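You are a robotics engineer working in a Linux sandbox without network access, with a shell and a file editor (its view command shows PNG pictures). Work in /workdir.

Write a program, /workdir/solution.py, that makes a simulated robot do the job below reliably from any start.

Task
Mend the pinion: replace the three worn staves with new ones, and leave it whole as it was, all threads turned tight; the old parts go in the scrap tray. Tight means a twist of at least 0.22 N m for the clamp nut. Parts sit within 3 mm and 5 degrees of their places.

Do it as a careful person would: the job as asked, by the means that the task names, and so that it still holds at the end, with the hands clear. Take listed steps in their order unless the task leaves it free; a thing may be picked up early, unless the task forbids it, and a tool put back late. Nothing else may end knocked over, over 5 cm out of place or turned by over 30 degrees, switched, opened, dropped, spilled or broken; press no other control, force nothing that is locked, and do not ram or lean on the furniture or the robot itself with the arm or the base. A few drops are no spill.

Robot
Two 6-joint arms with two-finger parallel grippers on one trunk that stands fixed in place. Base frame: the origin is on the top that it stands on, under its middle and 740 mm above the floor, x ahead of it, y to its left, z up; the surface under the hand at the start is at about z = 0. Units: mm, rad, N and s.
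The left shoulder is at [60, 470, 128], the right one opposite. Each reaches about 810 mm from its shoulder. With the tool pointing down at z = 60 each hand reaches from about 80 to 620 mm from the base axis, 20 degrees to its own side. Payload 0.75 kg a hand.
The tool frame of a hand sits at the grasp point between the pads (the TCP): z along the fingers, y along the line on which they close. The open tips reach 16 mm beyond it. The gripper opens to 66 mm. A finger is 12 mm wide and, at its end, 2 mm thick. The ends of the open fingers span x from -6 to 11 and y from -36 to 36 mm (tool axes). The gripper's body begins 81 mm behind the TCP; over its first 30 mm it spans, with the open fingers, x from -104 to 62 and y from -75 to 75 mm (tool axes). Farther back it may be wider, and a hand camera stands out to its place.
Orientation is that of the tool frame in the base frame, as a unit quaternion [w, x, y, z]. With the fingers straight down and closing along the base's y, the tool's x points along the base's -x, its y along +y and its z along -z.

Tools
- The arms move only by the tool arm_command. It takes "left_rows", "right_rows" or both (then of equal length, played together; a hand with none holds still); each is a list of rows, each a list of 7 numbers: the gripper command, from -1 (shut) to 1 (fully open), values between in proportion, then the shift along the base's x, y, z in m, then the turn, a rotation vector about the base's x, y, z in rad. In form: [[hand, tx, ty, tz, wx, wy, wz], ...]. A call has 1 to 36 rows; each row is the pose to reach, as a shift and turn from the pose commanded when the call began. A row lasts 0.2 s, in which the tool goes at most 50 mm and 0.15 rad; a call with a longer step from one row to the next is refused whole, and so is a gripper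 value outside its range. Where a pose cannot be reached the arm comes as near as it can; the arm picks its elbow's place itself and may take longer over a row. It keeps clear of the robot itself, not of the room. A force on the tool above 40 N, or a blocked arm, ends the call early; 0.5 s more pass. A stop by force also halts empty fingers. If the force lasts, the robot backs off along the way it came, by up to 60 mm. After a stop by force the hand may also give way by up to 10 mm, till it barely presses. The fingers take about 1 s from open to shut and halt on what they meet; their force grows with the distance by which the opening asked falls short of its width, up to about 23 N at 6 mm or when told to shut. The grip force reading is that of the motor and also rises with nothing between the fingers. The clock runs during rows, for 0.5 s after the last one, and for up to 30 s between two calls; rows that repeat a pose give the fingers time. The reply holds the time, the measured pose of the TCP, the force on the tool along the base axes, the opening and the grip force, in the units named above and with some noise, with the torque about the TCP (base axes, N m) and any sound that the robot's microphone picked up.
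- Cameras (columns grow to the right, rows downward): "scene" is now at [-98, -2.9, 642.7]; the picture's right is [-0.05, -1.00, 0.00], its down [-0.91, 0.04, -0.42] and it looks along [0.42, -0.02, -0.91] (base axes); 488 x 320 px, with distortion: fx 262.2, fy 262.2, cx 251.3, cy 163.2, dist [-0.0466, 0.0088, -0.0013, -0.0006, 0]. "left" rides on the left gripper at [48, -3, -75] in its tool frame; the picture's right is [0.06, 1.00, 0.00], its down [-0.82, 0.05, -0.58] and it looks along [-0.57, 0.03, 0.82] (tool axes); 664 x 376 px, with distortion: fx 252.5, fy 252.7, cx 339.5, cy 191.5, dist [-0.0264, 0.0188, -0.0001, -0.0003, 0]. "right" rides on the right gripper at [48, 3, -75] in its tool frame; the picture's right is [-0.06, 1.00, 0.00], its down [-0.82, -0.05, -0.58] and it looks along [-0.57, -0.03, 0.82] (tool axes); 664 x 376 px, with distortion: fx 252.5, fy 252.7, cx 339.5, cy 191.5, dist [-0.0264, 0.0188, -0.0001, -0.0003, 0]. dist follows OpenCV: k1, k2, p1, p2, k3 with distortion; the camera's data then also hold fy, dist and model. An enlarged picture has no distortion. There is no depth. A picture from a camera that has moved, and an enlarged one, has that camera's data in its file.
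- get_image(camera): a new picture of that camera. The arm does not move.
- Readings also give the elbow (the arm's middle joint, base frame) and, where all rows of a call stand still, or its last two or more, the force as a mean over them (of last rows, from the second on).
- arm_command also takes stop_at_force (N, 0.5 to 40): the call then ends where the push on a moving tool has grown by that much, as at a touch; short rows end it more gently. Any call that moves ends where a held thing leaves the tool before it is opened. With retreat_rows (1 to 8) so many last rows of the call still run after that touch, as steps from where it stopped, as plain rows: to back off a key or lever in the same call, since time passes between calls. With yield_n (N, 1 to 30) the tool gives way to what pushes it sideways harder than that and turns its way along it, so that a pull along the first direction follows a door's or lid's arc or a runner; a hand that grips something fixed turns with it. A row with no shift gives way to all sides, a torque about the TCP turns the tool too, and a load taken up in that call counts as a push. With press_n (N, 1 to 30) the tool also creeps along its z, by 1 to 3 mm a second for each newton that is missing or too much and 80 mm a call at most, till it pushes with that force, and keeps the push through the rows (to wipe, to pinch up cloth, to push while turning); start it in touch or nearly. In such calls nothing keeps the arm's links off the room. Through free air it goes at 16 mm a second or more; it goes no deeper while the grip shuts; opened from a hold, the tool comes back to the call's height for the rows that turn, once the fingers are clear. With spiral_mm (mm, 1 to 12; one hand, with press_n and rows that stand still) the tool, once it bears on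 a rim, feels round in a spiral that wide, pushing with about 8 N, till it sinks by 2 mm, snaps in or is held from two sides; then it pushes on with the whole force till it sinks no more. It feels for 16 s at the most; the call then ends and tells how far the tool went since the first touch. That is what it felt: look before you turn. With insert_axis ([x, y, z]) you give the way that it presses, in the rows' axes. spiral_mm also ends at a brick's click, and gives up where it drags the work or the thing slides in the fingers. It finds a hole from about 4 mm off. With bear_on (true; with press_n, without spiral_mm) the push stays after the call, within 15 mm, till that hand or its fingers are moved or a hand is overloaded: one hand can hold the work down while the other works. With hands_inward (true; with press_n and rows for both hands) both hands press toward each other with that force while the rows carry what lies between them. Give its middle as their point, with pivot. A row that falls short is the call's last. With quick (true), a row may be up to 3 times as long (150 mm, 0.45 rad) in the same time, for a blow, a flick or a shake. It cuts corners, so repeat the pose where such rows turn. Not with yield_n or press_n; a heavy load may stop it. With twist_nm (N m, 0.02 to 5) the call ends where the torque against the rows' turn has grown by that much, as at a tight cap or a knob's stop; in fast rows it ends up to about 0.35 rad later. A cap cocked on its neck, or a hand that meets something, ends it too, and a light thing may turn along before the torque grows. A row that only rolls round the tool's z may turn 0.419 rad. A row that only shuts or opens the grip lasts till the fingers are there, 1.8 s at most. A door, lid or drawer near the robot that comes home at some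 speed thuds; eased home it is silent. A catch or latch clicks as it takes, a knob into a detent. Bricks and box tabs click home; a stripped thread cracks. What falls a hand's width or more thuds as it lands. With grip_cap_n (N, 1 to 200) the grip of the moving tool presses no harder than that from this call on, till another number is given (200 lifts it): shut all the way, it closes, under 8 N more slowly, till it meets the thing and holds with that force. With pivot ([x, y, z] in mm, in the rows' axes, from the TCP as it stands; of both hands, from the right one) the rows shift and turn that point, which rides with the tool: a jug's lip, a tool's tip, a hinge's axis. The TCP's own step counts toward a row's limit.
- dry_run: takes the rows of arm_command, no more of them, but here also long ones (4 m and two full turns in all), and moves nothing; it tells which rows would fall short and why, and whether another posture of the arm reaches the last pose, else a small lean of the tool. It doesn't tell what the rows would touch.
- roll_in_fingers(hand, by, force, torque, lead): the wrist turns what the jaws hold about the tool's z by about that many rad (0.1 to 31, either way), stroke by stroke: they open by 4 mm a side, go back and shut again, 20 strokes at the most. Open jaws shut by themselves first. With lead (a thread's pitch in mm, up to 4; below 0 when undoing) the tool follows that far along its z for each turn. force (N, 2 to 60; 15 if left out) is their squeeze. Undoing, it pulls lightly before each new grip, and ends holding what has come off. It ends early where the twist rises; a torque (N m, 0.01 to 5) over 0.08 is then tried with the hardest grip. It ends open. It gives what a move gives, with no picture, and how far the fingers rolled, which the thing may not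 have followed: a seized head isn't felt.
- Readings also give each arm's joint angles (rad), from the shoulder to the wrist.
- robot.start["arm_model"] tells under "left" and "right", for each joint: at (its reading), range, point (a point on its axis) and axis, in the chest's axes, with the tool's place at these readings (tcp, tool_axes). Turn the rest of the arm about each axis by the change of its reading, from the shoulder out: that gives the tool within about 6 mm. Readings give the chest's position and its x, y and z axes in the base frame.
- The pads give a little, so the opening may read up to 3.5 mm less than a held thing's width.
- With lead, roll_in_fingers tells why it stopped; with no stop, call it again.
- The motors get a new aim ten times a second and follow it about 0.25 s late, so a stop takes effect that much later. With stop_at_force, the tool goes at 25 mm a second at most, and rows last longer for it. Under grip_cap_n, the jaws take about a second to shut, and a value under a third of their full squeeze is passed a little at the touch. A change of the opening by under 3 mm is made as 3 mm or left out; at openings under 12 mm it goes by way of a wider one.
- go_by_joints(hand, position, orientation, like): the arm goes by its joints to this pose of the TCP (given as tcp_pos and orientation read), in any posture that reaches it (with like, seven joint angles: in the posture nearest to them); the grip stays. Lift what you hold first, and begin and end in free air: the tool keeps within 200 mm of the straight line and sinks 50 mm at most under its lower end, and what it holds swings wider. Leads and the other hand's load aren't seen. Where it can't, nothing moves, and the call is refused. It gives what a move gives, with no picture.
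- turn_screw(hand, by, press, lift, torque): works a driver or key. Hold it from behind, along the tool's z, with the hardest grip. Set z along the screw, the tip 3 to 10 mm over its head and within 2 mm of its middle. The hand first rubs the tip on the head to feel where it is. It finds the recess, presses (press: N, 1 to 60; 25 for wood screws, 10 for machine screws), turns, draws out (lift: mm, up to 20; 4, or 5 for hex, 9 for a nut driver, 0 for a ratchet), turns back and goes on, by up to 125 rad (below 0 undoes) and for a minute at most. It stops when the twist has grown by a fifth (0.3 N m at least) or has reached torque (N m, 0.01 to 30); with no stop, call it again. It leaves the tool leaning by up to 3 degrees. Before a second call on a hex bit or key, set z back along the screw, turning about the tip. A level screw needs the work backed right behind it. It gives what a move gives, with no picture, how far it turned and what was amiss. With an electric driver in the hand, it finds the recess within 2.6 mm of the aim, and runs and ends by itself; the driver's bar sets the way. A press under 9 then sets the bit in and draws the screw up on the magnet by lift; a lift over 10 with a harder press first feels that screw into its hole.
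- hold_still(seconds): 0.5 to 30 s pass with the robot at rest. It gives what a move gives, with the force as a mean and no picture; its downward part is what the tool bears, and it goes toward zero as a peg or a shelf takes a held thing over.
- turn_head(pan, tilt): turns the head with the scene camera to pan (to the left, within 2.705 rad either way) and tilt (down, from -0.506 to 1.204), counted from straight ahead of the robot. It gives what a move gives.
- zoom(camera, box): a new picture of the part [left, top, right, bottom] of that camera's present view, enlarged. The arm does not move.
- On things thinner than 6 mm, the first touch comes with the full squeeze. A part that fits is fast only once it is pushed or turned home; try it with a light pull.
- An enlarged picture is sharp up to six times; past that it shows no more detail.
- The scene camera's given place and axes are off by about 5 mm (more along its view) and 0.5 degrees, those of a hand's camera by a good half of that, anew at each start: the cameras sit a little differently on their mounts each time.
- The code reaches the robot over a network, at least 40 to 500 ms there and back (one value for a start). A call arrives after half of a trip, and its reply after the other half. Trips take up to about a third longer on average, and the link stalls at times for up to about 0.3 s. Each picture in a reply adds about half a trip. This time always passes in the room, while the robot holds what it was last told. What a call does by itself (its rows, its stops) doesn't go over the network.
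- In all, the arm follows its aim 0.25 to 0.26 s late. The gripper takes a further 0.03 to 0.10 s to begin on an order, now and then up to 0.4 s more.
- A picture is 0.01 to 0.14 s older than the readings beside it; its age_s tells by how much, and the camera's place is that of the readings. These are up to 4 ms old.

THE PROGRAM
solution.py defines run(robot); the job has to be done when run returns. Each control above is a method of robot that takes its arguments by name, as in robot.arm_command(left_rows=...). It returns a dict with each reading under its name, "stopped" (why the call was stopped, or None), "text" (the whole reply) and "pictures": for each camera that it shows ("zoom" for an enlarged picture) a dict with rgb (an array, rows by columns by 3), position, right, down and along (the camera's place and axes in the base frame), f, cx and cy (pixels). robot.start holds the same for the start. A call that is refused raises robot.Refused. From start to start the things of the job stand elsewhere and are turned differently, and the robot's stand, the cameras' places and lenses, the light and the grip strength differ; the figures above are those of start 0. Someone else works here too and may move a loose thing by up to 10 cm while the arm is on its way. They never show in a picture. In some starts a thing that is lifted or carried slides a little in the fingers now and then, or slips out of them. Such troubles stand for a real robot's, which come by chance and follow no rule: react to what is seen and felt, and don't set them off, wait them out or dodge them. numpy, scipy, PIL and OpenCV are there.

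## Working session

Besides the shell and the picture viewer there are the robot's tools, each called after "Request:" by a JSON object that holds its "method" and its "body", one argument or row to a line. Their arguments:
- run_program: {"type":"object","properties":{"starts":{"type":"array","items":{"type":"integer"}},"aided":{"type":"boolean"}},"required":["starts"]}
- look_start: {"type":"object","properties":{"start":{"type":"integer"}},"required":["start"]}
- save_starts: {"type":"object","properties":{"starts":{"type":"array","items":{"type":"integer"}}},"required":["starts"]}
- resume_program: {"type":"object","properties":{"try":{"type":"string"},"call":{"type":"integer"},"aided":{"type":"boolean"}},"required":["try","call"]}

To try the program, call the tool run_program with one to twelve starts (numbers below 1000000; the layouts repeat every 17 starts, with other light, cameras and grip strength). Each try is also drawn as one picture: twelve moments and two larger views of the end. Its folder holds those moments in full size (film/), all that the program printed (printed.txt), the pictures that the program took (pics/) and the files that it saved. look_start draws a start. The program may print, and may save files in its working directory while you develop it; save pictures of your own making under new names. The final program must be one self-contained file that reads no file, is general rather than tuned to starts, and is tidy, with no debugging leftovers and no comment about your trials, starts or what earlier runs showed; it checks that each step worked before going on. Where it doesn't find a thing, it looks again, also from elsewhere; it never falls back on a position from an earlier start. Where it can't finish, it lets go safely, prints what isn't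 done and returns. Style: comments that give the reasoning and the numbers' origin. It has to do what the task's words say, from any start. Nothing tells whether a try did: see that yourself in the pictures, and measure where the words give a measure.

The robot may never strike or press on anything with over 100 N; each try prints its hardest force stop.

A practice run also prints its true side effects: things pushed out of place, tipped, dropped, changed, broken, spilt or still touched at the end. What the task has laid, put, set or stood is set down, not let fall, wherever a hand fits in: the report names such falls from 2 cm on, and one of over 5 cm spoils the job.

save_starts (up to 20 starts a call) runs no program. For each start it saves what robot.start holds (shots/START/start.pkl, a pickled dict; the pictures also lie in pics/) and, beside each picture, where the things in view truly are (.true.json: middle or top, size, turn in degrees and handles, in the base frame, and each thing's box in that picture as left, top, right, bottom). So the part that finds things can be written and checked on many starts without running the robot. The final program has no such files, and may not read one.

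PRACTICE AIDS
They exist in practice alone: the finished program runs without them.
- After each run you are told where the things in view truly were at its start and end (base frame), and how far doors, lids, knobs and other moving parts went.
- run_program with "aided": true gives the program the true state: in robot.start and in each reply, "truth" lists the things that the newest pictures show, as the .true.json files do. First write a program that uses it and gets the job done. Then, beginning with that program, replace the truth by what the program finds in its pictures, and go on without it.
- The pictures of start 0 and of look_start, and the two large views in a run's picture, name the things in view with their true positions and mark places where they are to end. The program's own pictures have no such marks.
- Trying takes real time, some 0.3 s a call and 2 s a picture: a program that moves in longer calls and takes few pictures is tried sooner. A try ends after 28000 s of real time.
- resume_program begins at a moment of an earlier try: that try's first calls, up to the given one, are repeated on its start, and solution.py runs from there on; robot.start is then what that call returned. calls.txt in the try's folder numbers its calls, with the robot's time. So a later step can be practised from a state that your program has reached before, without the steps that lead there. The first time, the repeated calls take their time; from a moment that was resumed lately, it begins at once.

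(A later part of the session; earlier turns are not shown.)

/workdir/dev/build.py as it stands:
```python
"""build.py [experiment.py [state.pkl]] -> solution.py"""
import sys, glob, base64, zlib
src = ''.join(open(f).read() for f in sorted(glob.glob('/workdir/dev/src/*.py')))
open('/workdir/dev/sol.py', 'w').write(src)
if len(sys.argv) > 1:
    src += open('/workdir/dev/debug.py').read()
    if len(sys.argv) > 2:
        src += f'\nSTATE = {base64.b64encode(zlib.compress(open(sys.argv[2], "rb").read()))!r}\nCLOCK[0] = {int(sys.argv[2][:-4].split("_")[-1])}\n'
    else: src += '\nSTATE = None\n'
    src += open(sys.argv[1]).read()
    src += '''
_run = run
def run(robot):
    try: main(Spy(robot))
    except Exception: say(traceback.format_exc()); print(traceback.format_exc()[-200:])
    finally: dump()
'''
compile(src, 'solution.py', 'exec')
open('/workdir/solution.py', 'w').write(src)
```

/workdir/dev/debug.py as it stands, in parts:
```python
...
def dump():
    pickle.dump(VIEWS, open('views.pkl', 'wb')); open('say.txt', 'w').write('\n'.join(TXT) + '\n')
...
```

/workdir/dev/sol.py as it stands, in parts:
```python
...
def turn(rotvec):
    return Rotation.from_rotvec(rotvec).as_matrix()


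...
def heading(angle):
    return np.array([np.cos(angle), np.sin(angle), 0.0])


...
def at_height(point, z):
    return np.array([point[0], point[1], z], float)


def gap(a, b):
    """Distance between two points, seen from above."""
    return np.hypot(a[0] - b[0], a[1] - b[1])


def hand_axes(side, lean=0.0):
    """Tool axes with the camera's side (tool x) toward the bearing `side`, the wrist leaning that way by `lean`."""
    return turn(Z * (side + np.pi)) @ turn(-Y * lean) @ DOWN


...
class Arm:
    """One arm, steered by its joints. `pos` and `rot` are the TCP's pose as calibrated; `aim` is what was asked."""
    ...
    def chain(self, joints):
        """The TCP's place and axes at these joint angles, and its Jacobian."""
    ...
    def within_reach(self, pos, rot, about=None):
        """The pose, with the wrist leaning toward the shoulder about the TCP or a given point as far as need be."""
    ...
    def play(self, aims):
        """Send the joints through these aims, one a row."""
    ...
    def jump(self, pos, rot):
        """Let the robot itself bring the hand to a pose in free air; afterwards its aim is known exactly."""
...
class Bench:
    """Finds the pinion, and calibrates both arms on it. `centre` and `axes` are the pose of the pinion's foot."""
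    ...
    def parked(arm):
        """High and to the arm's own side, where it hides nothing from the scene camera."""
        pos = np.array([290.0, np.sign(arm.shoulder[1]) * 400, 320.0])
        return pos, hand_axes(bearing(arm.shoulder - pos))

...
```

```bash
cd /workdir; cat > /tmp/a.py <<'E'
import pickle, numpy as np
np.set_printoptions(linewidth=200, suppress=True, precision=1)
SG = np.array([1, 1, -1, -1, 1, 1])
f=lambda v:' '.join(f'{x:5.1f}' for x in v)
for s in range(5):
    for r in pickle.load(open(f'runs/024_start{s}/fric.pkl','rb')):
        e=[x[1]*1e3 for x in r['e']]
        line=f"{s} {r['side'][0]} {int(r['P'][0])} sag {f((e[0]+e[1])/2)} | b {f((e[0]-e[1])/2*SG)}"
        if len(e)>2:
            mid=(e[2]+e[3])/2
            line+=f"\n      slow sag {f(mid)} | b {f((e[2]-e[3])/2*SG)}"
            for i,n in ((5,'old'),(9,'long'),(13,'slow')): line+=f"\n      {n:5}    {f((e[i]-mid)*SG)} |   {f((e[i+2]-mid)*SG)}"
            line+=f"\n      wait     {f((e[17]-mid)*SG)}"
        print(line)
E
python3 /tmp/a.py
```

```text
0 l 200 sag  -0.3  -4.4  -9.9   0.2   0.4   1.6 | b   4.2   5.1   7.1   3.3   1.5   2.5
0 l 230 sag  -1.7 -18.0 -14.9   1.2   4.8   0.7 | b   4.9   7.8  -1.5   1.5  -4.4   3.5
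      slow sag   0.8 -23.2  -5.6  -0.4  -2.7  -1.8 | b   5.0  13.2   6.1   2.7   0.8   4.0
      old       -0.6   6.2  12.2  -3.1   3.8   4.0 |    -0.9   4.0   7.7  -2.0   8.3   3.0
      long      -1.9   5.5  11.2  -2.3   5.1   1.0 |    -0.8   2.5   5.6  -0.0   6.1   3.0
      slow      -0.3   4.3   9.8   1.8   3.0   4.0 |    -0.1   5.9  16.5   1.7   8.6   3.0
      wait       3.0  23.1  17.9   2.7  12.0   4.0
0 l 330 sag   0.2 -24.0  -9.4  -0.6  -1.6   0.2 | b   4.2   6.5  -6.4   2.6  -5.3   1.0
0 r 200 sag  -1.0  -4.0 -11.0   1.7   1.9   1.5 | b   9.5   4.8   7.1   3.5  -0.3   7.5
0 r 230 sag  -0.5 -18.9 -14.8   2.4   4.2  -3.9 | b   5.7  10.9   2.2   0.6  -1.9   6.0
      slow sag  -1.3 -17.8 -14.9   2.5   2.4   2.6 | b   6.8  12.0   4.2   2.6   1.6   6.5
      old        0.2   5.6   2.8   0.4   3.8  -1.5 |     0.3  -6.3   4.6   4.4   6.9  -5.5
      long       0.3  -5.0  -2.3   0.4  -1.4  -3.5 |     1.2  -1.0  -2.0   0.8  -3.8  -3.5
      slow       2.2  -0.8   0.4   4.4  -3.1  -3.5 |     1.9  -1.2  -1.1   0.5   5.5  -1.5
      wait       6.8  17.1  11.3   4.6   8.3   1.5
0 r 330 sag  -0.1 -22.5  -9.6   0.4  -2.6   3.0 | b   4.2  10.8  -0.1  -2.4  -1.5   6.0
1 l 200 sag  -2.7  -6.8 -10.8   2.9   1.0  -2.6 | b  11.0   3.4   7.0   6.0   1.5  12.0
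1 l 230 sag   1.4 -15.6 -17.8  -3.3   4.9   0.2 | b   5.9   8.4  -5.8   1.5  -3.7   4.0
      slow sag  -0.8 -14.9 -20.3  -0.2   6.8  -0.8 | b   6.4  12.9   5.7   1.9   1.3   7.0
      old        0.2  -5.6  -1.4  -2.5  -1.9   2.0 |    -2.4  -4.1  -5.5   2.8  -6.5  -2.0
      long      -1.2  -4.7  -7.9   2.1  -8.7  -2.0 |    -0.6  -9.6  -8.6  -0.1  -5.0   0.0
      slow      -0.6  -2.2  -0.8   1.8   2.0   0.0 |     2.0  -5.6 -21.9  -0.0 -12.3   2.0
      wait       6.8  11.4   1.8   1.7  -1.4   7.0
1 l 330 sag  -1.1 -21.9 -13.1   3.1  -2.7   0.7 | b   4.6  13.3   3.1  -0.0   1.8   1.5
1 r 200 sag   2.0  -6.2 -10.5  -0.3   2.4   2.4 | b   1.6   7.0   9.5   0.9   2.5   3.5
1 r 230 sag  -2.2 -18.8 -15.6   3.6   3.9  -0.9 | b   5.9   9.9   0.1   3.5  -3.6   9.0
      slow sag   1.4 -23.2  -7.3  -1.7  -2.2   0.1 | b   6.2  14.9   8.4   6.9   2.8   6.0
      old       -3.0   0.4  10.1  -1.6   9.9   1.0 |     0.4   3.9   1.7  -3.8  -0.8   1.0
      long      -1.2  -4.1  -0.5  -3.5   0.8  -1.0 |    -0.6   4.7   4.9  -4.8  -0.5   1.0
      slow      -2.8   8.8  -5.7  -1.7  -4.7  -1.0 |    -4.0   6.5  25.3  -2.0  15.3  -3.0
      wait       2.3  16.4   8.3  -1.7   4.3   6.0
1 r 330 sag   1.2 -24.8  -9.8  -0.7  -1.4   0.1 | b   5.2  12.4   2.7   0.9  -1.8   4.0
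2 l 200 sag  -1.3  -4.5 -11.9   0.9   2.1  -2.7 | b   6.1   5.4   9.9   3.9   2.4   7.0
2 l 230 sag   0.1 -17.1 -16.3  -1.5   4.9  -1.8 | b   6.9  13.9  10.6   3.4   3.0   4.0
      slow sag   0.0 -18.5 -17.0  -1.0   5.5   0.2 | b   7.0  10.7   3.3   3.8   0.0   6.0
      old       -0.5   0.3 -17.5   0.6  -8.8  -1.0 |    -1.0  -9.0  -2.9   0.8  -0.5  -1.0
      long      -1.5  -2.2   0.8   2.0  -1.9  -1.0 |    -1.3   0.7  -5.0  -1.1  -4.5  -1.0
      slow      -0.9  -5.2  -8.4   1.8  -3.6   1.0 |    -1.4  -3.7  -4.4   1.0  -6.9  -1.0
      wait       5.2  -0.2 -15.5   1.1 -10.6   8.0
2 l 330 sag  -1.2 -22.2 -14.1   3.5   0.5  -4.3 | b   7.2  16.2  11.1   3.4   4.0   5.5
2 r 200 sag  -0.3  -2.3 -12.5  -0.2   1.5  -0.7 | b   6.9   7.4   9.5   3.1   4.0   5.0
2 r 230 sag  -0.8 -26.1  -2.4  -0.9  -2.3  -0.8 | b   4.4  12.5   4.2   1.1  -0.9   5.0
      slow sag  -0.7 -20.5  -6.6   1.4  -3.2  -0.8 | b   6.2  10.6   4.5   3.4   3.5   9.0
      old       -1.3   2.6  12.4  -0.4   7.1  -2.0 |    -0.7   2.5  10.8   1.4   3.7  -2.0
      long      -1.5  -2.8   3.6   1.7   7.1   2.0 |     0.9   2.1  -1.2   3.5  -0.0   0.0
      slow       1.6   2.1   3.5   3.3   0.4   0.0 |     0.6  -0.4  -0.9  -0.3   1.9   0.0
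      wait       7.0  15.5  13.9   6.5   7.3   7.0
2 r 330 sag  -0.2 -20.7 -15.9   1.0   2.3   0.7 | b   5.8  10.9   1.6   4.1  -2.1   8.5
3 l 200 sag  -0.3  -5.6  -9.9  -1.3   0.9   0.1 | b   3.5   6.7   6.9  -1.5   1.4   4.0
3 l 230 sag  -1.5 -28.3   4.5   1.0  -9.7   0.1 | b   6.7  13.0   4.3   4.1  -0.8   4.0
      slow sag   0.5 -25.6  -0.8  -1.0  -4.6  -1.9 | b   6.2  15.5  12.8   0.9   6.2   8.0
      old       -2.7   4.9  20.2  -2.7  11.2   3.0 |    -3.5  -0.3  23.4  -3.2  13.0   1.0
      long      -0.8  14.9  23.4  -0.7  14.9   1.0 |    -2.1   4.8  25.5  -2.9  10.9   3.0
      slow      -0.1   3.8  11.0   1.0   7.8   1.0 |     0.8   4.6   4.7  -0.9  -1.2   3.0
      wait       5.3  19.3  20.0  -1.1   8.1   4.0
3 l 330 sag  -0.2 -25.8  -8.1   1.1  -3.4   1.1 | b   6.3  12.6   0.8   5.9  -1.8   7.0
3 r 200 sag   1.2  -6.3  -8.5  -2.5  -2.8  -1.0 | b   7.6   5.9   8.3   2.4   2.2   7.0
3 r 230 sag  -0.9 -17.1 -10.3   1.4  -3.5   2.1 | b   4.7  12.9  12.6   3.4   6.3   6.0
      slow sag  -0.6 -24.9  -4.0   1.0  -4.2   0.6 | b   7.4  15.6  11.4   4.0   7.0   8.5
      old       -0.5   8.7  14.0  -2.0   8.2   1.5 |    -0.4  -6.6 -14.2   3.0  -3.4  -3.5
      long      -0.8   3.4   3.1   1.1   8.3   0.5 |     1.3   7.3  -5.8   3.1  -5.7   1.5
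      slow       0.8  -3.1 -11.5   4.3  -0.3   0.5 |     0.1   5.5   7.9   2.8   4.5   0.5
      wait       4.5  13.8   8.1   3.0   4.7   0.5
3 r 330 sag  -1.6 -15.1 -23.5   1.5   2.3   0.1 | b   4.4   7.9  -4.6   1.5  -4.3   6.0
4 l 200 sag  -5.3  -7.2  -8.5   2.9  -1.8  -6.7 | b   8.9   6.8  10.6   4.1   2.1   8.0
4 l 230 sag  -0.7 -25.9  -0.7   0.9  -4.3   1.2 | b   6.0  14.7  10.0   6.0   3.7   5.0
      slow sag   0.3 -21.4 -11.6  -1.4   0.5  -1.8 | b   4.9  16.5  12.4   1.7   6.7   8.0
      old       -2.1   3.6   5.6  -3.3   2.1   1.0 |    -3.3  -1.8  -0.4  -1.6  -3.3  -1.0
      long       1.6  -1.2  -3.7  -1.5  -0.3   1.0 |    -1.7  -0.8 -14.1  -3.4 -10.0  -2.0
      slow      -0.3  -3.4  -3.1  -4.2   1.8   3.0 |     1.0  -1.9   1.4  -4.3   2.1   3.0
      wait       4.7  12.1   1.7   1.8  -0.3  10.0
4 l 330 sag   2.0 -15.5 -26.8  -1.9   8.1   1.7 | b   6.3  16.7  12.4   4.9   2.8   7.5
4 r 200 sag   2.2  -4.9  -9.5  -1.5  -1.6   1.9 | b   5.4   5.2   8.2   4.1   2.4   4.5
4 r 230 sag   1.6 -20.7  -9.9  -2.5  -1.2   0.3 | b   4.4  14.9   7.9   2.5   4.2   4.0
      slow sag   1.2 -18.3 -13.6  -2.7   4.8   3.3 | b   4.7  11.8   5.8   2.4   1.7   6.0
      old       -0.8  -0.6  -8.2  -0.4 -10.1  -4.0 |    -2.6  -6.5   2.2  -2.4   2.1  -6.0
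      long      -2.0  -4.4  -3.1  -2.7  -8.6  -4.0 |    -2.8  -2.9  12.8  -4.4   7.2  -6.0
      slow      -0.4   3.1   0.8  -2.5   4.2  -2.0 |    -2.3  -0.7  -6.0  -2.6  -7.2  -4.0
      wait       4.1  13.7   7.7   2.6   3.9   1.0
4 r 330 sag  -0.7 -27.2  -3.7   2.3  -7.4  -0.7 | b   5.2  18.0  12.6   2.6   8.6   5.0
```

```bash
cd /workdir; cat > /tmp/a.py <<'E'
import sys; sys.path.insert(0,'/workdir/dev')
from vw import *
f=lambda v:' '.join(f'{x:5.1f}' for x in v)
class R: pass
for s in range(5):
    r=R(); r.start=pickle.load(open(f'shots/{s}/start.pkl','rb')); arms={k:Arm(r,k) for k in ('left','right')}
    for r in pickle.load(open(f'runs/024_start{s}/fric.pkl','rb')):
        if len(r['e'])<3: continue
        a=arms[r['side']]; J=a.chain(r['q0'])[2]; 
        e=[-(J@x[1])[:3] for x in r['e']]
        line=f"{s} {r['side'][0]} el {r['q0'][2]:.2f} come"+'|'.join(f(e[i]) for i in (0,1,2,3))
        for i,n in ((5,'old'),(9,'long'),(13,'slow')): line+=f"\n      {n:5}     {f(e[i])}|{f(e[i+2])}"
        print(line+'  wait'+f(e[17]))
E
python3 /tmp/a.py
```

```text
0 l el 0.62 come  1.5   0.3  -8.7| -1.3  -4.5 -17.2|  2.1   0.9  -8.1| -0.1  -4.5 -17.7
      old         0.9  -0.6 -13.3|  1.1  -2.2 -13.1
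      long        0.3  -1.3 -13.4|  0.8  -2.3 -13.3
      slow        0.2  -1.2 -13.6|  0.5  -1.4 -14.6  wait  1.2   0.6  -6.6
0 r el 0.62 come  2.7  -1.0  -8.7| -0.9   4.7 -18.2|  2.5  -1.1  -8.2| -1.7   4.0 -17.6
      old         0.3   1.2 -10.9|  0.4   3.4 -17.3
      long        0.7   2.0 -14.7|  0.6   0.9 -12.8
      slow        0.5   0.9 -13.4|  1.6   2.5 -13.2  wait  2.1  -0.9  -7.6
1 l el 0.62 come  2.5   0.8  -6.9| -1.4  -3.5 -18.4|  2.1   1.2  -8.2| -1.8  -4.4 -17.7
      old         0.8  -1.8 -15.3| -1.6  -1.9 -13.4
      long       -1.0  -1.5 -13.0|  0.2  -2.6 -15.3
      slow       -0.2  -2.5 -13.8|  1.1  -1.4  -9.6  wait  2.3   1.3  -7.9
1 r el 0.62 come  1.7  -0.8  -8.8| -1.2   4.6 -18.4|  1.9  -0.9  -8.4|  0.1   4.4 -18.4
      old         0.3   3.1 -16.0|  1.6   0.7 -11.9
      long        1.3   2.4 -15.3|  1.2   0.5 -12.5
      slow       -0.5   0.6  -7.5| -0.5   2.3 -17.3  wait  1.7  -0.7  -7.7
2 l el 0.62 come  2.3   1.2  -9.0| -1.4  -4.7 -16.8|  2.5   0.6  -9.5| -1.4  -4.5 -18.2
      old         0.1  -1.9  -8.8|  0.4  -3.5 -17.4
      long       -0.5  -2.2 -15.2| -0.0  -1.6 -12.1
      slow        0.1  -2.9 -14.1| -0.4  -1.8 -14.4  wait  2.5  -0.5  -9.6
2 r el 0.62 come  1.5   0.0  -8.5| -0.6   5.5 -18.4|  2.3  -0.4  -7.9| -1.4   3.3 -15.9
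      old        -0.1   1.6 -14.1| -0.3   1.1 -13.7
      long       -0.1   3.2 -14.3|  0.2   1.3 -10.5
      slow        0.4   0.9 -11.9|  0.9   1.8 -11.9  wait  1.9  -1.1  -8.2
3 l el 0.63 come  1.8   0.7  -7.4| -1.3  -5.2 -17.8|  2.9   0.6  -8.7| -1.1  -5.0 -16.8
      old         0.1  -2.3 -16.0|  0.0  -3.1 -19.5
      long        0.3  -1.3 -12.0|  0.2  -1.7 -17.5
      slow        0.7  -2.4 -14.0|  1.0  -0.8 -11.8  wait  2.6   1.3  -8.9
3 r el 0.62 come  1.1  -1.4  -8.4| -1.0   2.7 -14.0|  2.8  -0.6  -8.8| -1.5   4.6 -17.8
      old         0.5   1.3 -13.0|  0.4   3.6 -12.6
      long        0.4   3.1 -12.5|  0.1   0.5  -8.1
      slow        0.7   3.4 -11.7| -0.0   1.7 -12.9  wait  1.6  -0.1  -8.8
4 l el 0.62 come  1.7   0.2  -8.4| -0.3  -5.0 -17.3|  1.8   0.7  -9.1| -0.8  -4.4 -18.4
      old        -0.1  -1.4 -13.5| -0.8  -1.9 -14.5
      long        1.7  -1.9 -13.3|  0.1  -1.3 -10.2
      slow        1.5  -2.6 -14.5|  1.9  -1.9 -15.0  wait  1.8   0.6  -8.2
4 r el 0.62 come  1.8  -0.9  -7.8| -0.1   3.7 -18.0|  1.9  -0.2  -8.6| -0.3   4.3 -17.0
      old         0.1   1.0 -10.8|  0.4   3.3 -16.6
      long        0.1   1.4 -14.1|  0.5   2.9 -17.8
      slow        1.2   2.3 -11.5| -0.1   1.5 -11.4  wait  1.7  -0.1  -8.2
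```

```bash
cd /workdir
cat > dev/y4.py <<'E'
def main(robot):
    b = Bench(robot); out = []; rng = np.random.default_rng(int(robot.start['left_tcp_pos'][0] * 10))
    for a in b.arms:
        a.jump(*b.parked(a))
    for a in b.arms:
        s = np.sign(a.shoulder[1]); way = heading(s * .45)
        a.jump(at_height(a.shoulder + 300 * way, 300), hand_axes(s * .45 + np.pi))
        for r, z in ((230, 280), (230, 100), (300, 60), (320, 200), (400, 280), (400, 110), (470, 60), (470, 180), (530, 180), (530, 110), (590, 110)):
            P = at_height(a.shoulder + r * way, z)
            rot = turn(np.cross(way, Z) * rng.uniform(-.1, .35)) @ hand_axes(s * .45 + np.pi + rng.uniform(-2.2, 2.2))
            pos, rot = a.within_reach(P, rot)
            a.jump(pos, rot); q0 = a.aim.copy()
            for SG in (np.array([1, 1, 1, 1, -1, 1]), np.array([1, 1, -1, -1, 1, -1])):
                for d in (SG, -SG):
                    a.play([q0] + [q0 - d * .035] * 3 + [q0 - d * x for x in np.arange(.035, 0, -.007)[1:]] + [q0] * 2)
                    out.append(dict(side=a.side, q0=q0, d=d, q=a.joints, quat=a.reply[a.side + '_orientation']))
        a.jump(*b.parked(a))
    pickle.dump(out, open('fric.pkl', 'wb'))
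E
python3 dev/build.py dev/y4.py
```

```text
(no output)
```

Request:
{"method": "run_program", "body": {
  "starts": [0,1,3]
}}

```text
start 0: the program ran to its end; ended at 288 s after 116 calls; force stops 0; side effects: none; picture: runs/025_start0/film.png
truly, at the start (base frame, mm): pale stave middle [298.0, 333.0, 54.0], turned -94.0 degrees; pale stave middle [230.0, 75.0, 76.0], turned -90.0 degrees; pale stave middle [294.0, 273.0, 54.0], turned -94.0 degrees; pale stave middle [160.0, 75.0, 76.0], turned -90.0 degrees; pale stave middle [290.0, 213.0, 54.0], turned -94.0 degrees; pale stave middle [160.0, 5.0, 76.0], turned -90.0 degrees; top disc middle [195.0, 40.0, 133.0], turned -90.0 degrees; clamp nut middle [195.0, 40.0, 165.0], turned -90.0 degrees; worn stave middle [145.0, 40.0, 76.0], turned -90.0 degrees; scrap top [234.0, -188.0, 4.0], turned -118.0 degrees; stave rack middle [294.0, 273.0, 8.0], turned -94.0 degrees; lantern leaflet middle [459.0, -210.0, 133.0], turned -90.0 degrees; scrap tray middle [234.0, -188.0, 18.0], turned -118.0 degrees
truly, at the end (base frame, mm): pale stave middle [195.0, -10.0, 76.0], turned -90.0 degrees; pale stave middle [298.0, 333.0, 54.0], turned -94.0 degrees; pale stave middle [245.0, 40.0, 76.0], turned -90.0 degrees; pale stave middle [230.0, 75.0, 76.0], turned -90.0 degrees; pale stave middle [294.0, 273.0, 54.0], turned -94.0 degrees; pale stave middle [160.0, 75.0, 76.0], turned -90.0 degrees; pale stave middle [290.0, 213.0, 54.0], turned -94.0 degrees; pale stave middle [160.0, 5.0, 76.0], turned -90.0 degrees; top disc middle [195.0, 40.0, 133.0], turned -90.0 degrees; clamp nut middle [195.0, 40.0, 165.0], turned -90.0 degrees; worn stave middle [230.0, 5.0, 76.0], turned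 -90.0 degrees; worn stave middle [145.0, 40.0, 76.0], turned -90.0 degrees; scrap top [234.0, -188.0, 4.0], turned -118.0 degrees; stave rack middle [294.0, 273.0, 8.0], turned -94.0 degrees; lantern leaflet middle [459.0, -210.0, 133.0], turned -90.0 degrees; scrap tray middle [234.0, -188.0, 18.0], turned -118.0 degrees

start 1: the program ran to its end; ended at 285 s after 116 calls; force stops 0; side effects: none; picture: runs/025_start1/film.png
truly, at the start (base frame, mm): pale stave middle [245.0, -60.0, 76.0], turned -90.0 degrees; pale stave middle [402.0, 280.0, 54.0], turned -108.0 degrees; pale stave middle [280.0, 25.0, 76.0], turned -90.0 degrees; pale stave middle [384.0, 223.0, 54.0], turned -108.0 degrees; pale stave middle [210.0, 25.0, 76.0], turned -90.0 degrees; pale stave middle [365.0, 166.0, 54.0], turned -108.0 degrees; pale stave middle [210.0, -45.0, 76.0], turned -90.0 degrees; top disc middle [245.0, -10.0, 133.0], turned -90.0 degrees; clamp nut middle [245.0, -10.0, 165.0], turned -90.0 degrees; worn stave middle [280.0, -45.0, 76.0], turned -90.0 degrees; worn stave middle [245.0, 40.0, 76.0], turned -90.0 degrees; worn stave middle [195.0, -10.0, 76.0], turned -90.0 degrees; scrap top [218.0, -265.0, 4.0], turned -106.0 degrees; scrap tray middle [218.0, -265.0, 18.0], turned -106.0 degrees; stave rack middle [384.0, 223.0, 8.0], turned -108.0 degrees; lantern leaflet middle [510.0, -273.0, 133.0], turned -101.0 degrees
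truly, at the end (base frame, mm): pale stave middle [245.0, -60.0, 76.0], turned -90.0 degrees; pale stave middle [402.0, 280.0, 54.0], turned -108.0 degrees; pale stave middle [295.0, -10.0, 76.0], turned -90.0 degrees; pale stave middle [280.0, 25.0, 76.0], turned -90.0 degrees; pale stave middle [384.0, 223.0, 54.0], turned -108.0 degrees; pale stave middle [210.0, 25.0, 76.0], turned -90.0 degrees; pale stave middle [365.0, 166.0, 54.0], turned -108.0 degrees; pale stave middle [210.0, -45.0, 76.0], turned -90.0 degrees; top disc middle [245.0, -10.0, 133.0], turned -90.0 degrees; clamp nut middle [245.0, -10.0, 165.0], turned -90.0 degrees; worn stave middle [280.0, -45.0, 76.0], turned -90.0 degrees; worn stave middle [245.0, 40.0, 76.0], turned -90.0 degrees; worn stave middle [195.0, -10.0, 76.0], turned -90.0 degrees; scrap top [218.0, -265.0, 4.0], turned -106.0 degrees; lantern leaflet middle [376.0, -237.0, 160.0], turned -105.0 degrees; scrap tray middle [218.0, -265.0, 18.0], turned -106.0 degrees

start 3: the program ran to its end; ended at 273 s after 116 calls; force stops 0; side effects: none; picture: runs/025_start3/film.png
truly, at the start (base frame, mm): pale stave middle [354.0, 307.0, 54.0], turned -95.0 degrees; pale stave middle [349.0, 247.0, 54.0], turned -95.0 degrees; pale stave middle [160.0, 75.0, 76.0], turned -90.0 degrees; pale stave middle [344.0, 187.0, 54.0], turned -95.0 degrees; pale stave middle [160.0, 5.0, 76.0], turned -90.0 degrees; top disc middle [195.0, 40.0, 133.0], turned -90.0 degrees; clamp nut middle [195.0, 40.0, 165.0], turned -90.0 degrees; worn stave middle [145.0, 40.0, 76.0], turned -90.0 degrees; scrap top [164.0, -217.0, 4.0], turned -60.0 degrees; stave rack middle [349.0, 247.0, 8.0], turned -95.0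 degrees; scrap tray middle [164.0, -217.0, 18.0], turned -60.0 degrees; lantern leaflet middle [511.0, -145.0, 133.0], turned -87.0 degrees
truly, at the end (base frame, mm): pale stave middle [195.0, -10.0, 76.0], turned -90.0 degrees; pale stave middle [354.0, 307.0, 54.0], turned -95.0 degrees; pale stave middle [245.0, 40.0, 76.0], turned -90.0 degrees; pale stave middle [349.0, 247.0, 54.0], turned -95.0 degrees; pale stave middle [160.0, 75.0, 76.0], turned -90.0 degrees; pale stave middle [344.0, 187.0, 54.0], turned -95.0 degrees; pale stave middle [160.0, 5.0, 76.0], turned -90.0 degrees; top disc middle [195.0, 40.0, 133.0], turned -90.0 degrees; clamp nut middle [195.0, 40.0, 165.0], turned -90.0 degrees; worn stave middle [230.0, 5.0, 76.0], turned -90.0 degrees; worn stave middle [145.0, 40.0, 76.0], turned -90.0 degrees; scrap top [164.0, -217.0, 4.0], turned -60.0 degrees; stave rack middle [349.0, 247.0, 8.0], turned -95.0 degrees; scrap tray middle [164.0, -217.0, 18.0], turned -60.0 degrees; lantern leaflet middle [511.0, -145.0, 133.0], turned -87.0 degrees
```

View /workdir/runs/025_start1/film.png

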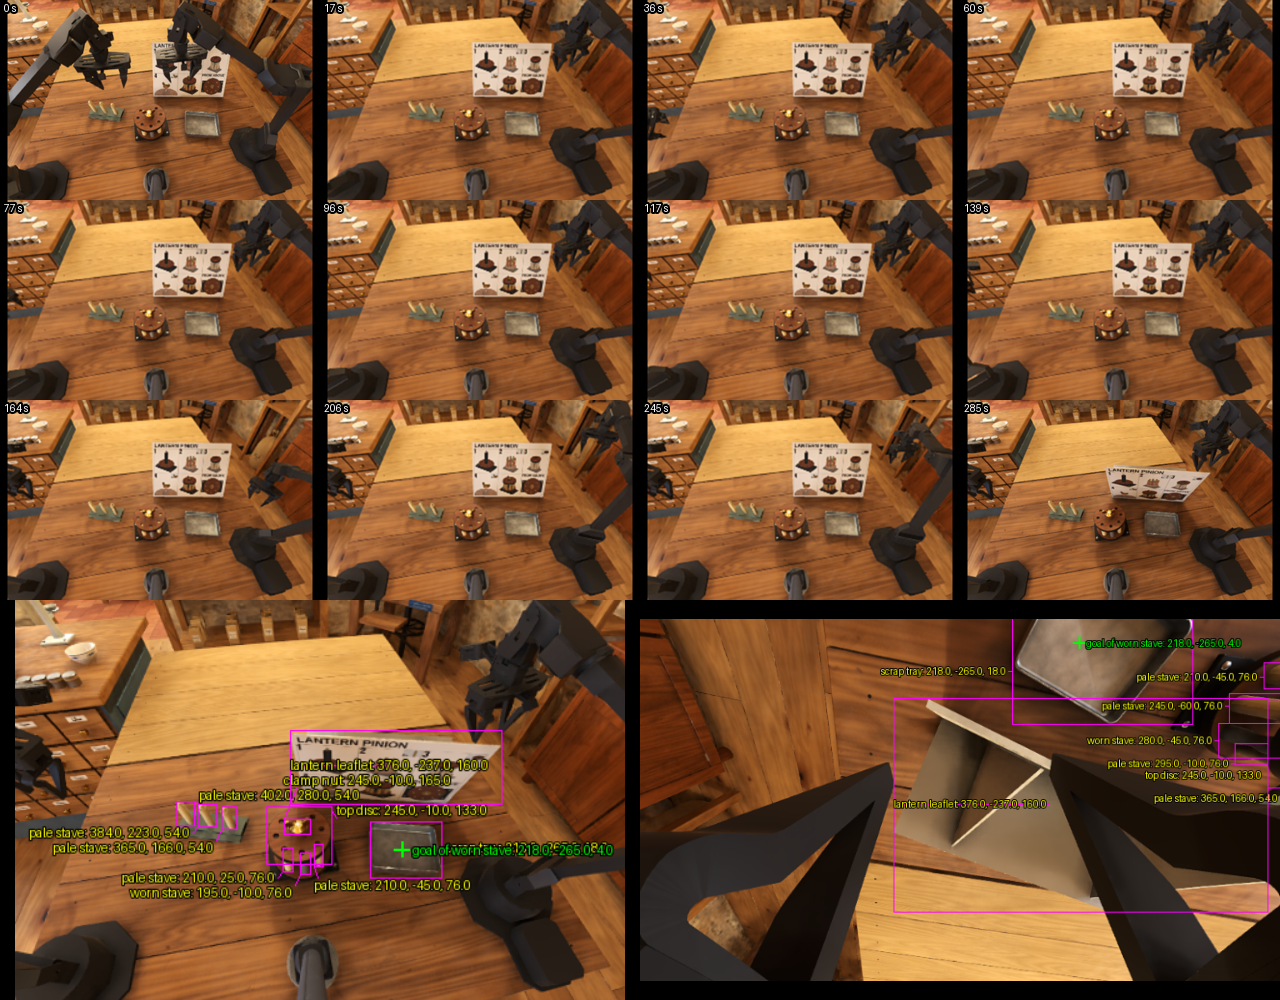

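```bash
cd /workdir; cat > /tmp/a.py <<'E'
import sys; sys.path.insert(0,'/workdir/dev')
from vw import *
class R: pass
D=[]
for s in (0,1,3):
    r=R(); r.start=pickle.load(open(f'shots/{s}/start.pkl','rb')); arms={k:Arm(r,k) for k in ('left','right')}
    for r in pickle.load(open(f'runs/025_start{s}/fric.pkl','rb')):
        a=arms[r['side']]; q=r['q0']; tcp,rot,J=a.chain(q)
        # joint points
        R_, pos, pts = np.eye(3), a.chest, []
        for point, own in zip(a.points, turn(a.axes*(q-a.rest)[:,None])):
            pts.append(pos+R_@point); pos,R_=pos+R_@(point-own@point),R_@own
        pts=np.array(pts); ax=J[3:].T
        # lever of a weight at elbow, wrist, tcp about each joint
        def lev(p,upto): 
            v=np.array([np.cross(ax[i],p-pts[i])[2] for i in range(6)]); v[upto:]=0; return v
        L=np.array([lev(pts[2],2),lev(pts[4],3),lev(tcp,6),lev(pts[4]*0+tcp+rot[:,0]*100,6)-lev(tcp,6)])
        D.append(dict(s=s,side=r['side'],e=q-r['q'],d=r['d'],J=J,L=L,q=q,r=gap(tcp,a.shoulder),z=tcp[2]))
print(a.points)
pickle.dump(D,open('/tmp/D.pkl','wb'))
f=lambda v:' '.join(f'{x:5.1f}' for x in v)
for i in range(0,88,4):
    g=D[i:i+4]; e=np.array([x['e'] for x in g])*1e3; d=np.array([x['d'] for x in g])
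    print(g[0]['side'][0],f"{g[0]['r']:.0f} {g[0]['z']:4.0f} el {g[0]['q'][2]:.2f}",'sag',f(e.mean(0)),'| b',f((e*d).mean(0)),'| L2',f(g[0]['L'][:3,1]),'L4',f(g[0]['L'][1:3,2]))
E
python3 /tmp/a.py
```

```text
[[  60.  -470.   -48. ]
 [  60.  -470.     0. ]
 [  18.5 -470.1  303.1]
 [ 208.7 -469.6  364.9]
 [ 303.8 -469.4  395.8]
 [ 301.9 -469.6  291. ]]
l 230  280 el 1.78 sag  -1.7  -6.5 -11.2   3.4   2.7  -1.6 | b   5.5   6.2   6.4   0.9   1.2   3.0 | L2  54.4 -241.2 -230.0 L4 -295.7 -284.4
l 230  100 el 2.53 sag   2.2  -5.5 -11.0  -0.4   1.2   0.7 | b   2.7   6.7   7.5   1.4   1.0   4.3 | L2 101.0 -171.5 -230.0 L4 -272.5 -331.0
l 300   60 el 2.38 sag   0.9 -10.2  -8.4   0.9  -1.0  -0.7 | b   4.2   8.7   6.6   3.4   1.0   1.5 | L2 -10.0 -249.9 -300.0 L4 -239.9 -290.0
l 320  200 el 2.02 sag   1.5  -8.4 -11.8  -0.4   1.8   0.9 | b   4.2   8.3   6.9   1.5   1.5   4.2 | L2  36.2 -261.0 -320.0 L4 -297.2 -356.2
l 400  280 el 1.41 sag  -0.0 -13.4 -11.5   0.6   1.8  -1.0 | b   5.1  11.5   6.2   2.8   0.4   3.0 | L2 -59.4 -355.6 -400.0 L4 -296.3 -340.6
l 400  110 el 1.89 sag   0.2 -14.3 -10.3   1.2   0.0   0.8 | b   5.6  10.2   5.5   0.5  -2.1   5.8 | L2 -82.7 -359.0 -400.0 L4 -276.3 -317.3
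l 470   60 el 1.61 sag   0.5 -19.1 -10.5   0.3   0.8  -0.2 | b   4.1  11.5   9.0   2.9   3.4   2.2 | L2 -169.7 -442.7 -470.0 L4 -273.0 -300.3
l 470  180 el 1.49 sag  -0.2 -17.4 -11.7   0.6   0.5  -1.8 | b   5.7  10.4   7.2   1.7   0.5   3.2 | L2 -118.5 -416.2 -470.0 L4 -297.6 -351.5
l 530  180 el 0.97 sag  -0.0 -22.3 -11.8   2.7   1.3   2.3 | b   4.4  14.3   5.6   2.5   0.7   2.0 | L2 -203.0 -502.2 -530.0 L4 -299.2 -327.0
l 530  110 el 1.41 sag  -0.3 -19.8 -11.1   1.8   0.2  -0.7 | b   3.8  13.3   5.2   3.3  -0.7   3.0 | L2 -177.1 -466.9 -530.0 L4 -289.8 -352.9
l 590  110 el 0.59 sag   0.3 -24.1 -10.4  -0.7   0.8   0.8 | b   4.3  13.3  -2.0   3.6  -3.7   3.0 | L2 -268.1 -566.2 -590.0 L4 -298.1 -321.9
r 230  280 el 1.93 sag   1.9  -4.8 -11.3  -0.4   0.4   2.4 | b   4.0   5.9   7.8  -0.1   2.8   5.7 | L2 108.7 -184.9 -230.0 L4 -293.7 -338.7
r 230  100 el 2.31 sag   1.6  -7.3 -10.7  -0.8   3.9   2.2 | b   5.0   6.5   7.4   1.6   1.2   5.7 | L2  25.7 -243.0 -230.0 L4 -268.8 -255.7
r 300   60 el 2.18 sag   0.4 -10.7 -10.2   0.6   3.3  -1.6 | b   7.6   8.4   6.9   1.1   0.7   6.5 | L2 -55.1 -303.0 -300.0 L4 -247.9 -244.9
r 320  200 el 2.01 sag   0.4  -9.2 -10.2   0.2  -2.0  -2.0 | b   5.2   7.1   6.8   0.1   0.4   7.2 | L2  33.1 -264.2 -320.0 L4 -297.3 -353.1
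r 400  280 el 1.37 sag   0.5 -14.4 -11.3   0.8  -0.7   0.4 | b   4.9  10.7   5.5   2.7  -0.7   5.5 | L2 -67.9 -363.6 -400.0 L4 -295.7 -332.1
r 400  110 el 1.99 sag   0.7 -15.0 -10.5  -1.2   0.8   0.8 | b   5.5   8.9   7.4   1.3  -0.1   4.3 | L2 -65.6 -337.5 -400.0 L4 -271.9 -334.4
r 470   60 el 1.74 sag  -0.9 -19.1  -8.1   1.0  -1.7  -1.6 | b   6.1  13.0   7.4   3.7   1.2   4.0 | L2 -151.8 -416.7 -470.0 L4 -264.9 -318.2
r 470  180 el 1.44 sag   1.1 -18.4 -11.8  -1.0   1.5  -0.2 | b   6.2  13.0   8.0   2.3   0.8   5.8 | L2 -128.1 -426.5 -470.0 L4 -298.4 -341.9
r 530  180 el 0.74 sag  -0.8 -23.3 -12.2   1.7   1.5  -0.4 | b   5.3  15.0   8.8   2.5   2.8   4.0 | L2 -231.2 -526.7 -530.0 L4 -295.4 -298.8
r 530  110 el 1.34 sag   0.8 -22.1  -8.6  -1.3  -1.3   2.5 | b   6.0  11.8   6.2  -0.3   0.8   9.3 | L2 -186.4 -478.7 -530.0 L4 -292.3 -343.6
r 590  110 el 0.55 sag   0.4 -24.3  -9.8   0.9   0.6   1.2 | b   5.3   8.4  -8.4   3.5  -9.7   4.7 | L2 -271.0 -568.4 -590.0 L4 -297.4 -319.0
```

```bash
cd /workdir; cat > /tmp/b.py <<'E'
import pickle, numpy as np
from scipy.optimize import least_squares
np.set_printoptions(linewidth=200, suppress=True, precision=2)
D=[x for x in pickle.load(open('/tmp/D.pkl','rb')) if x['q'][2]>.7]
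W=np.r_[1/.5,1/.5,1/.5,[1/.002]*3]
def model(p,x):
    L=x['L']; sag=np.zeros(6)
    sag[1]=p[0]*L[0,1]+p[1]*L[1,1]+p[2]*L[2,1]; sag[2]=p[3]*L[1,2]+p[4]*L[2,2]; sag[3:5]=p[5]*L[2,3:5]+p[13]*L[3,3:5]
    sag/=100
    return (sag+x['d']*(p[6:12]+p[12]*np.abs(sag)))*1e-3
def res(p,D,m=model): return np.array([x['J']@(x['e']-m(p,x)) for x in D])
p=least_squares(lambda p:(res(p,D)*W).ravel(),np.ones(14)).x; print(p); r=res(p,D); print('rms',r.std(0)*[1,1,1,1e3,1e3,1e3])
for s in (0,1,3):
  for side in ('left','right'):
    E=[x for x in D if x['s']==s and x['side']==side]
    q=least_squares(lambda p:(res(p,E)*W).ravel(),p).x; print(s,side[0],q,res(q,E).std(0)[:3], res(p,E).mean(0)[:3], res(p,E).std(0)[:3])
def simple(p,x):
    L=x['L']; sag=np.zeros(6); sag[1]=p[0]*L[1,1]; sag[2]=p[1]*L[1,2]; sag/=100
    return (sag+x['d']*(p[2:8]+p[8]*np.abs(sag)))*1e-3
p=least_squares(lambda p:(res(p,D,simple)*W).ravel(),np.ones(9)).x; print(p); print(res(p,D,simple).std(0)*[1,1,1,1e3,1e3,1e3])
def simple2(p,x):
    L=x['L']; sag=np.zeros(6); sag[1]=p[0]*L[1,1]+p[9]*L[0,1]; sag[2]=p[1]*L[1,2]; sag/=100
    return (sag+x['d']*(p[2:8]+p[8]*np.abs(sag)))*1e-3
p=least_squares(lambda p:(res(p,D,simple2)*W).ravel(),np.ones(10)).x; print(p); print(res(p,D,simple2).std(0)*[1,1,1,1e3,1e3,1e3])
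E
python3 /tmp/b.py
```

```text
[ 1.52  2.18  1.46  1.88  1.38  1.43  5.32  3.37  2.65  1.61  0.79  4.81  0.44 -0.42]
rms [0.56 0.71 0.89 2.32 2.64 2.82]
0 l [ 1.93  3.25  0.36  0.82  2.47 -1.18  4.41  3.16  2.22  1.45  0.79  3.62  0.46 -0.69] [0.26 0.46 0.38] [ 0.09 -0.26  0.13] [0.27 0.58 0.45]
0 r [ 1.96  2.77  0.93  1.44  1.77  0.43  5.92  2.67  2.57  1.29  0.66  5.73  0.47 -0.54] [0.37 0.4  0.48] [0.02 0.15 0.27] [0.42 0.41 0.55]
1 l [ 1.24  5.52 -1.54 -1.27  4.25  1.07  6.24  2.32  1.47  1.83  1.5   4.06  0.56  0.1 ] [0.67 0.64 0.56] [0.04 0.   0.04] [0.68 0.71 0.65]
1 r [ 0.99  2.33  1.59  1.59  1.44  1.58  4.3   2.8   3.13  1.95  1.48  5.22  0.46 -0.  ] [0.61 0.76 0.66] [-0.15  0.18  0.11] [0.64 0.86 0.67]
3 l [ 0.96  3.2   0.43  2.84  0.58  2.96  5.98  4.19  2.    1.34  0.21  4.43  0.43 -0.9 ] [0.53 0.72 1.24] [ 0.3  -0.07 -0.31] [0.57 0.75 1.33]
3 r [ 1.43 -0.27  3.96  4.92 -1.67  4.89  5.02  3.83  3.55  1.77  0.14  5.76  0.39 -0.86] [0.56 0.75 1.06] [0.04 0.05 0.21] [0.58 0.76 1.09]
[4.3  3.38 5.32 1.86 1.97 1.73 1.08 4.81 0.52]
[0.6  0.7  0.93 2.51 3.04 2.82]
[3.76 3.59 5.32 3.39 2.38 1.73 1.08 4.81 0.45 1.34]
[0.6  0.71 0.92 2.45 2.88 2.82]
```

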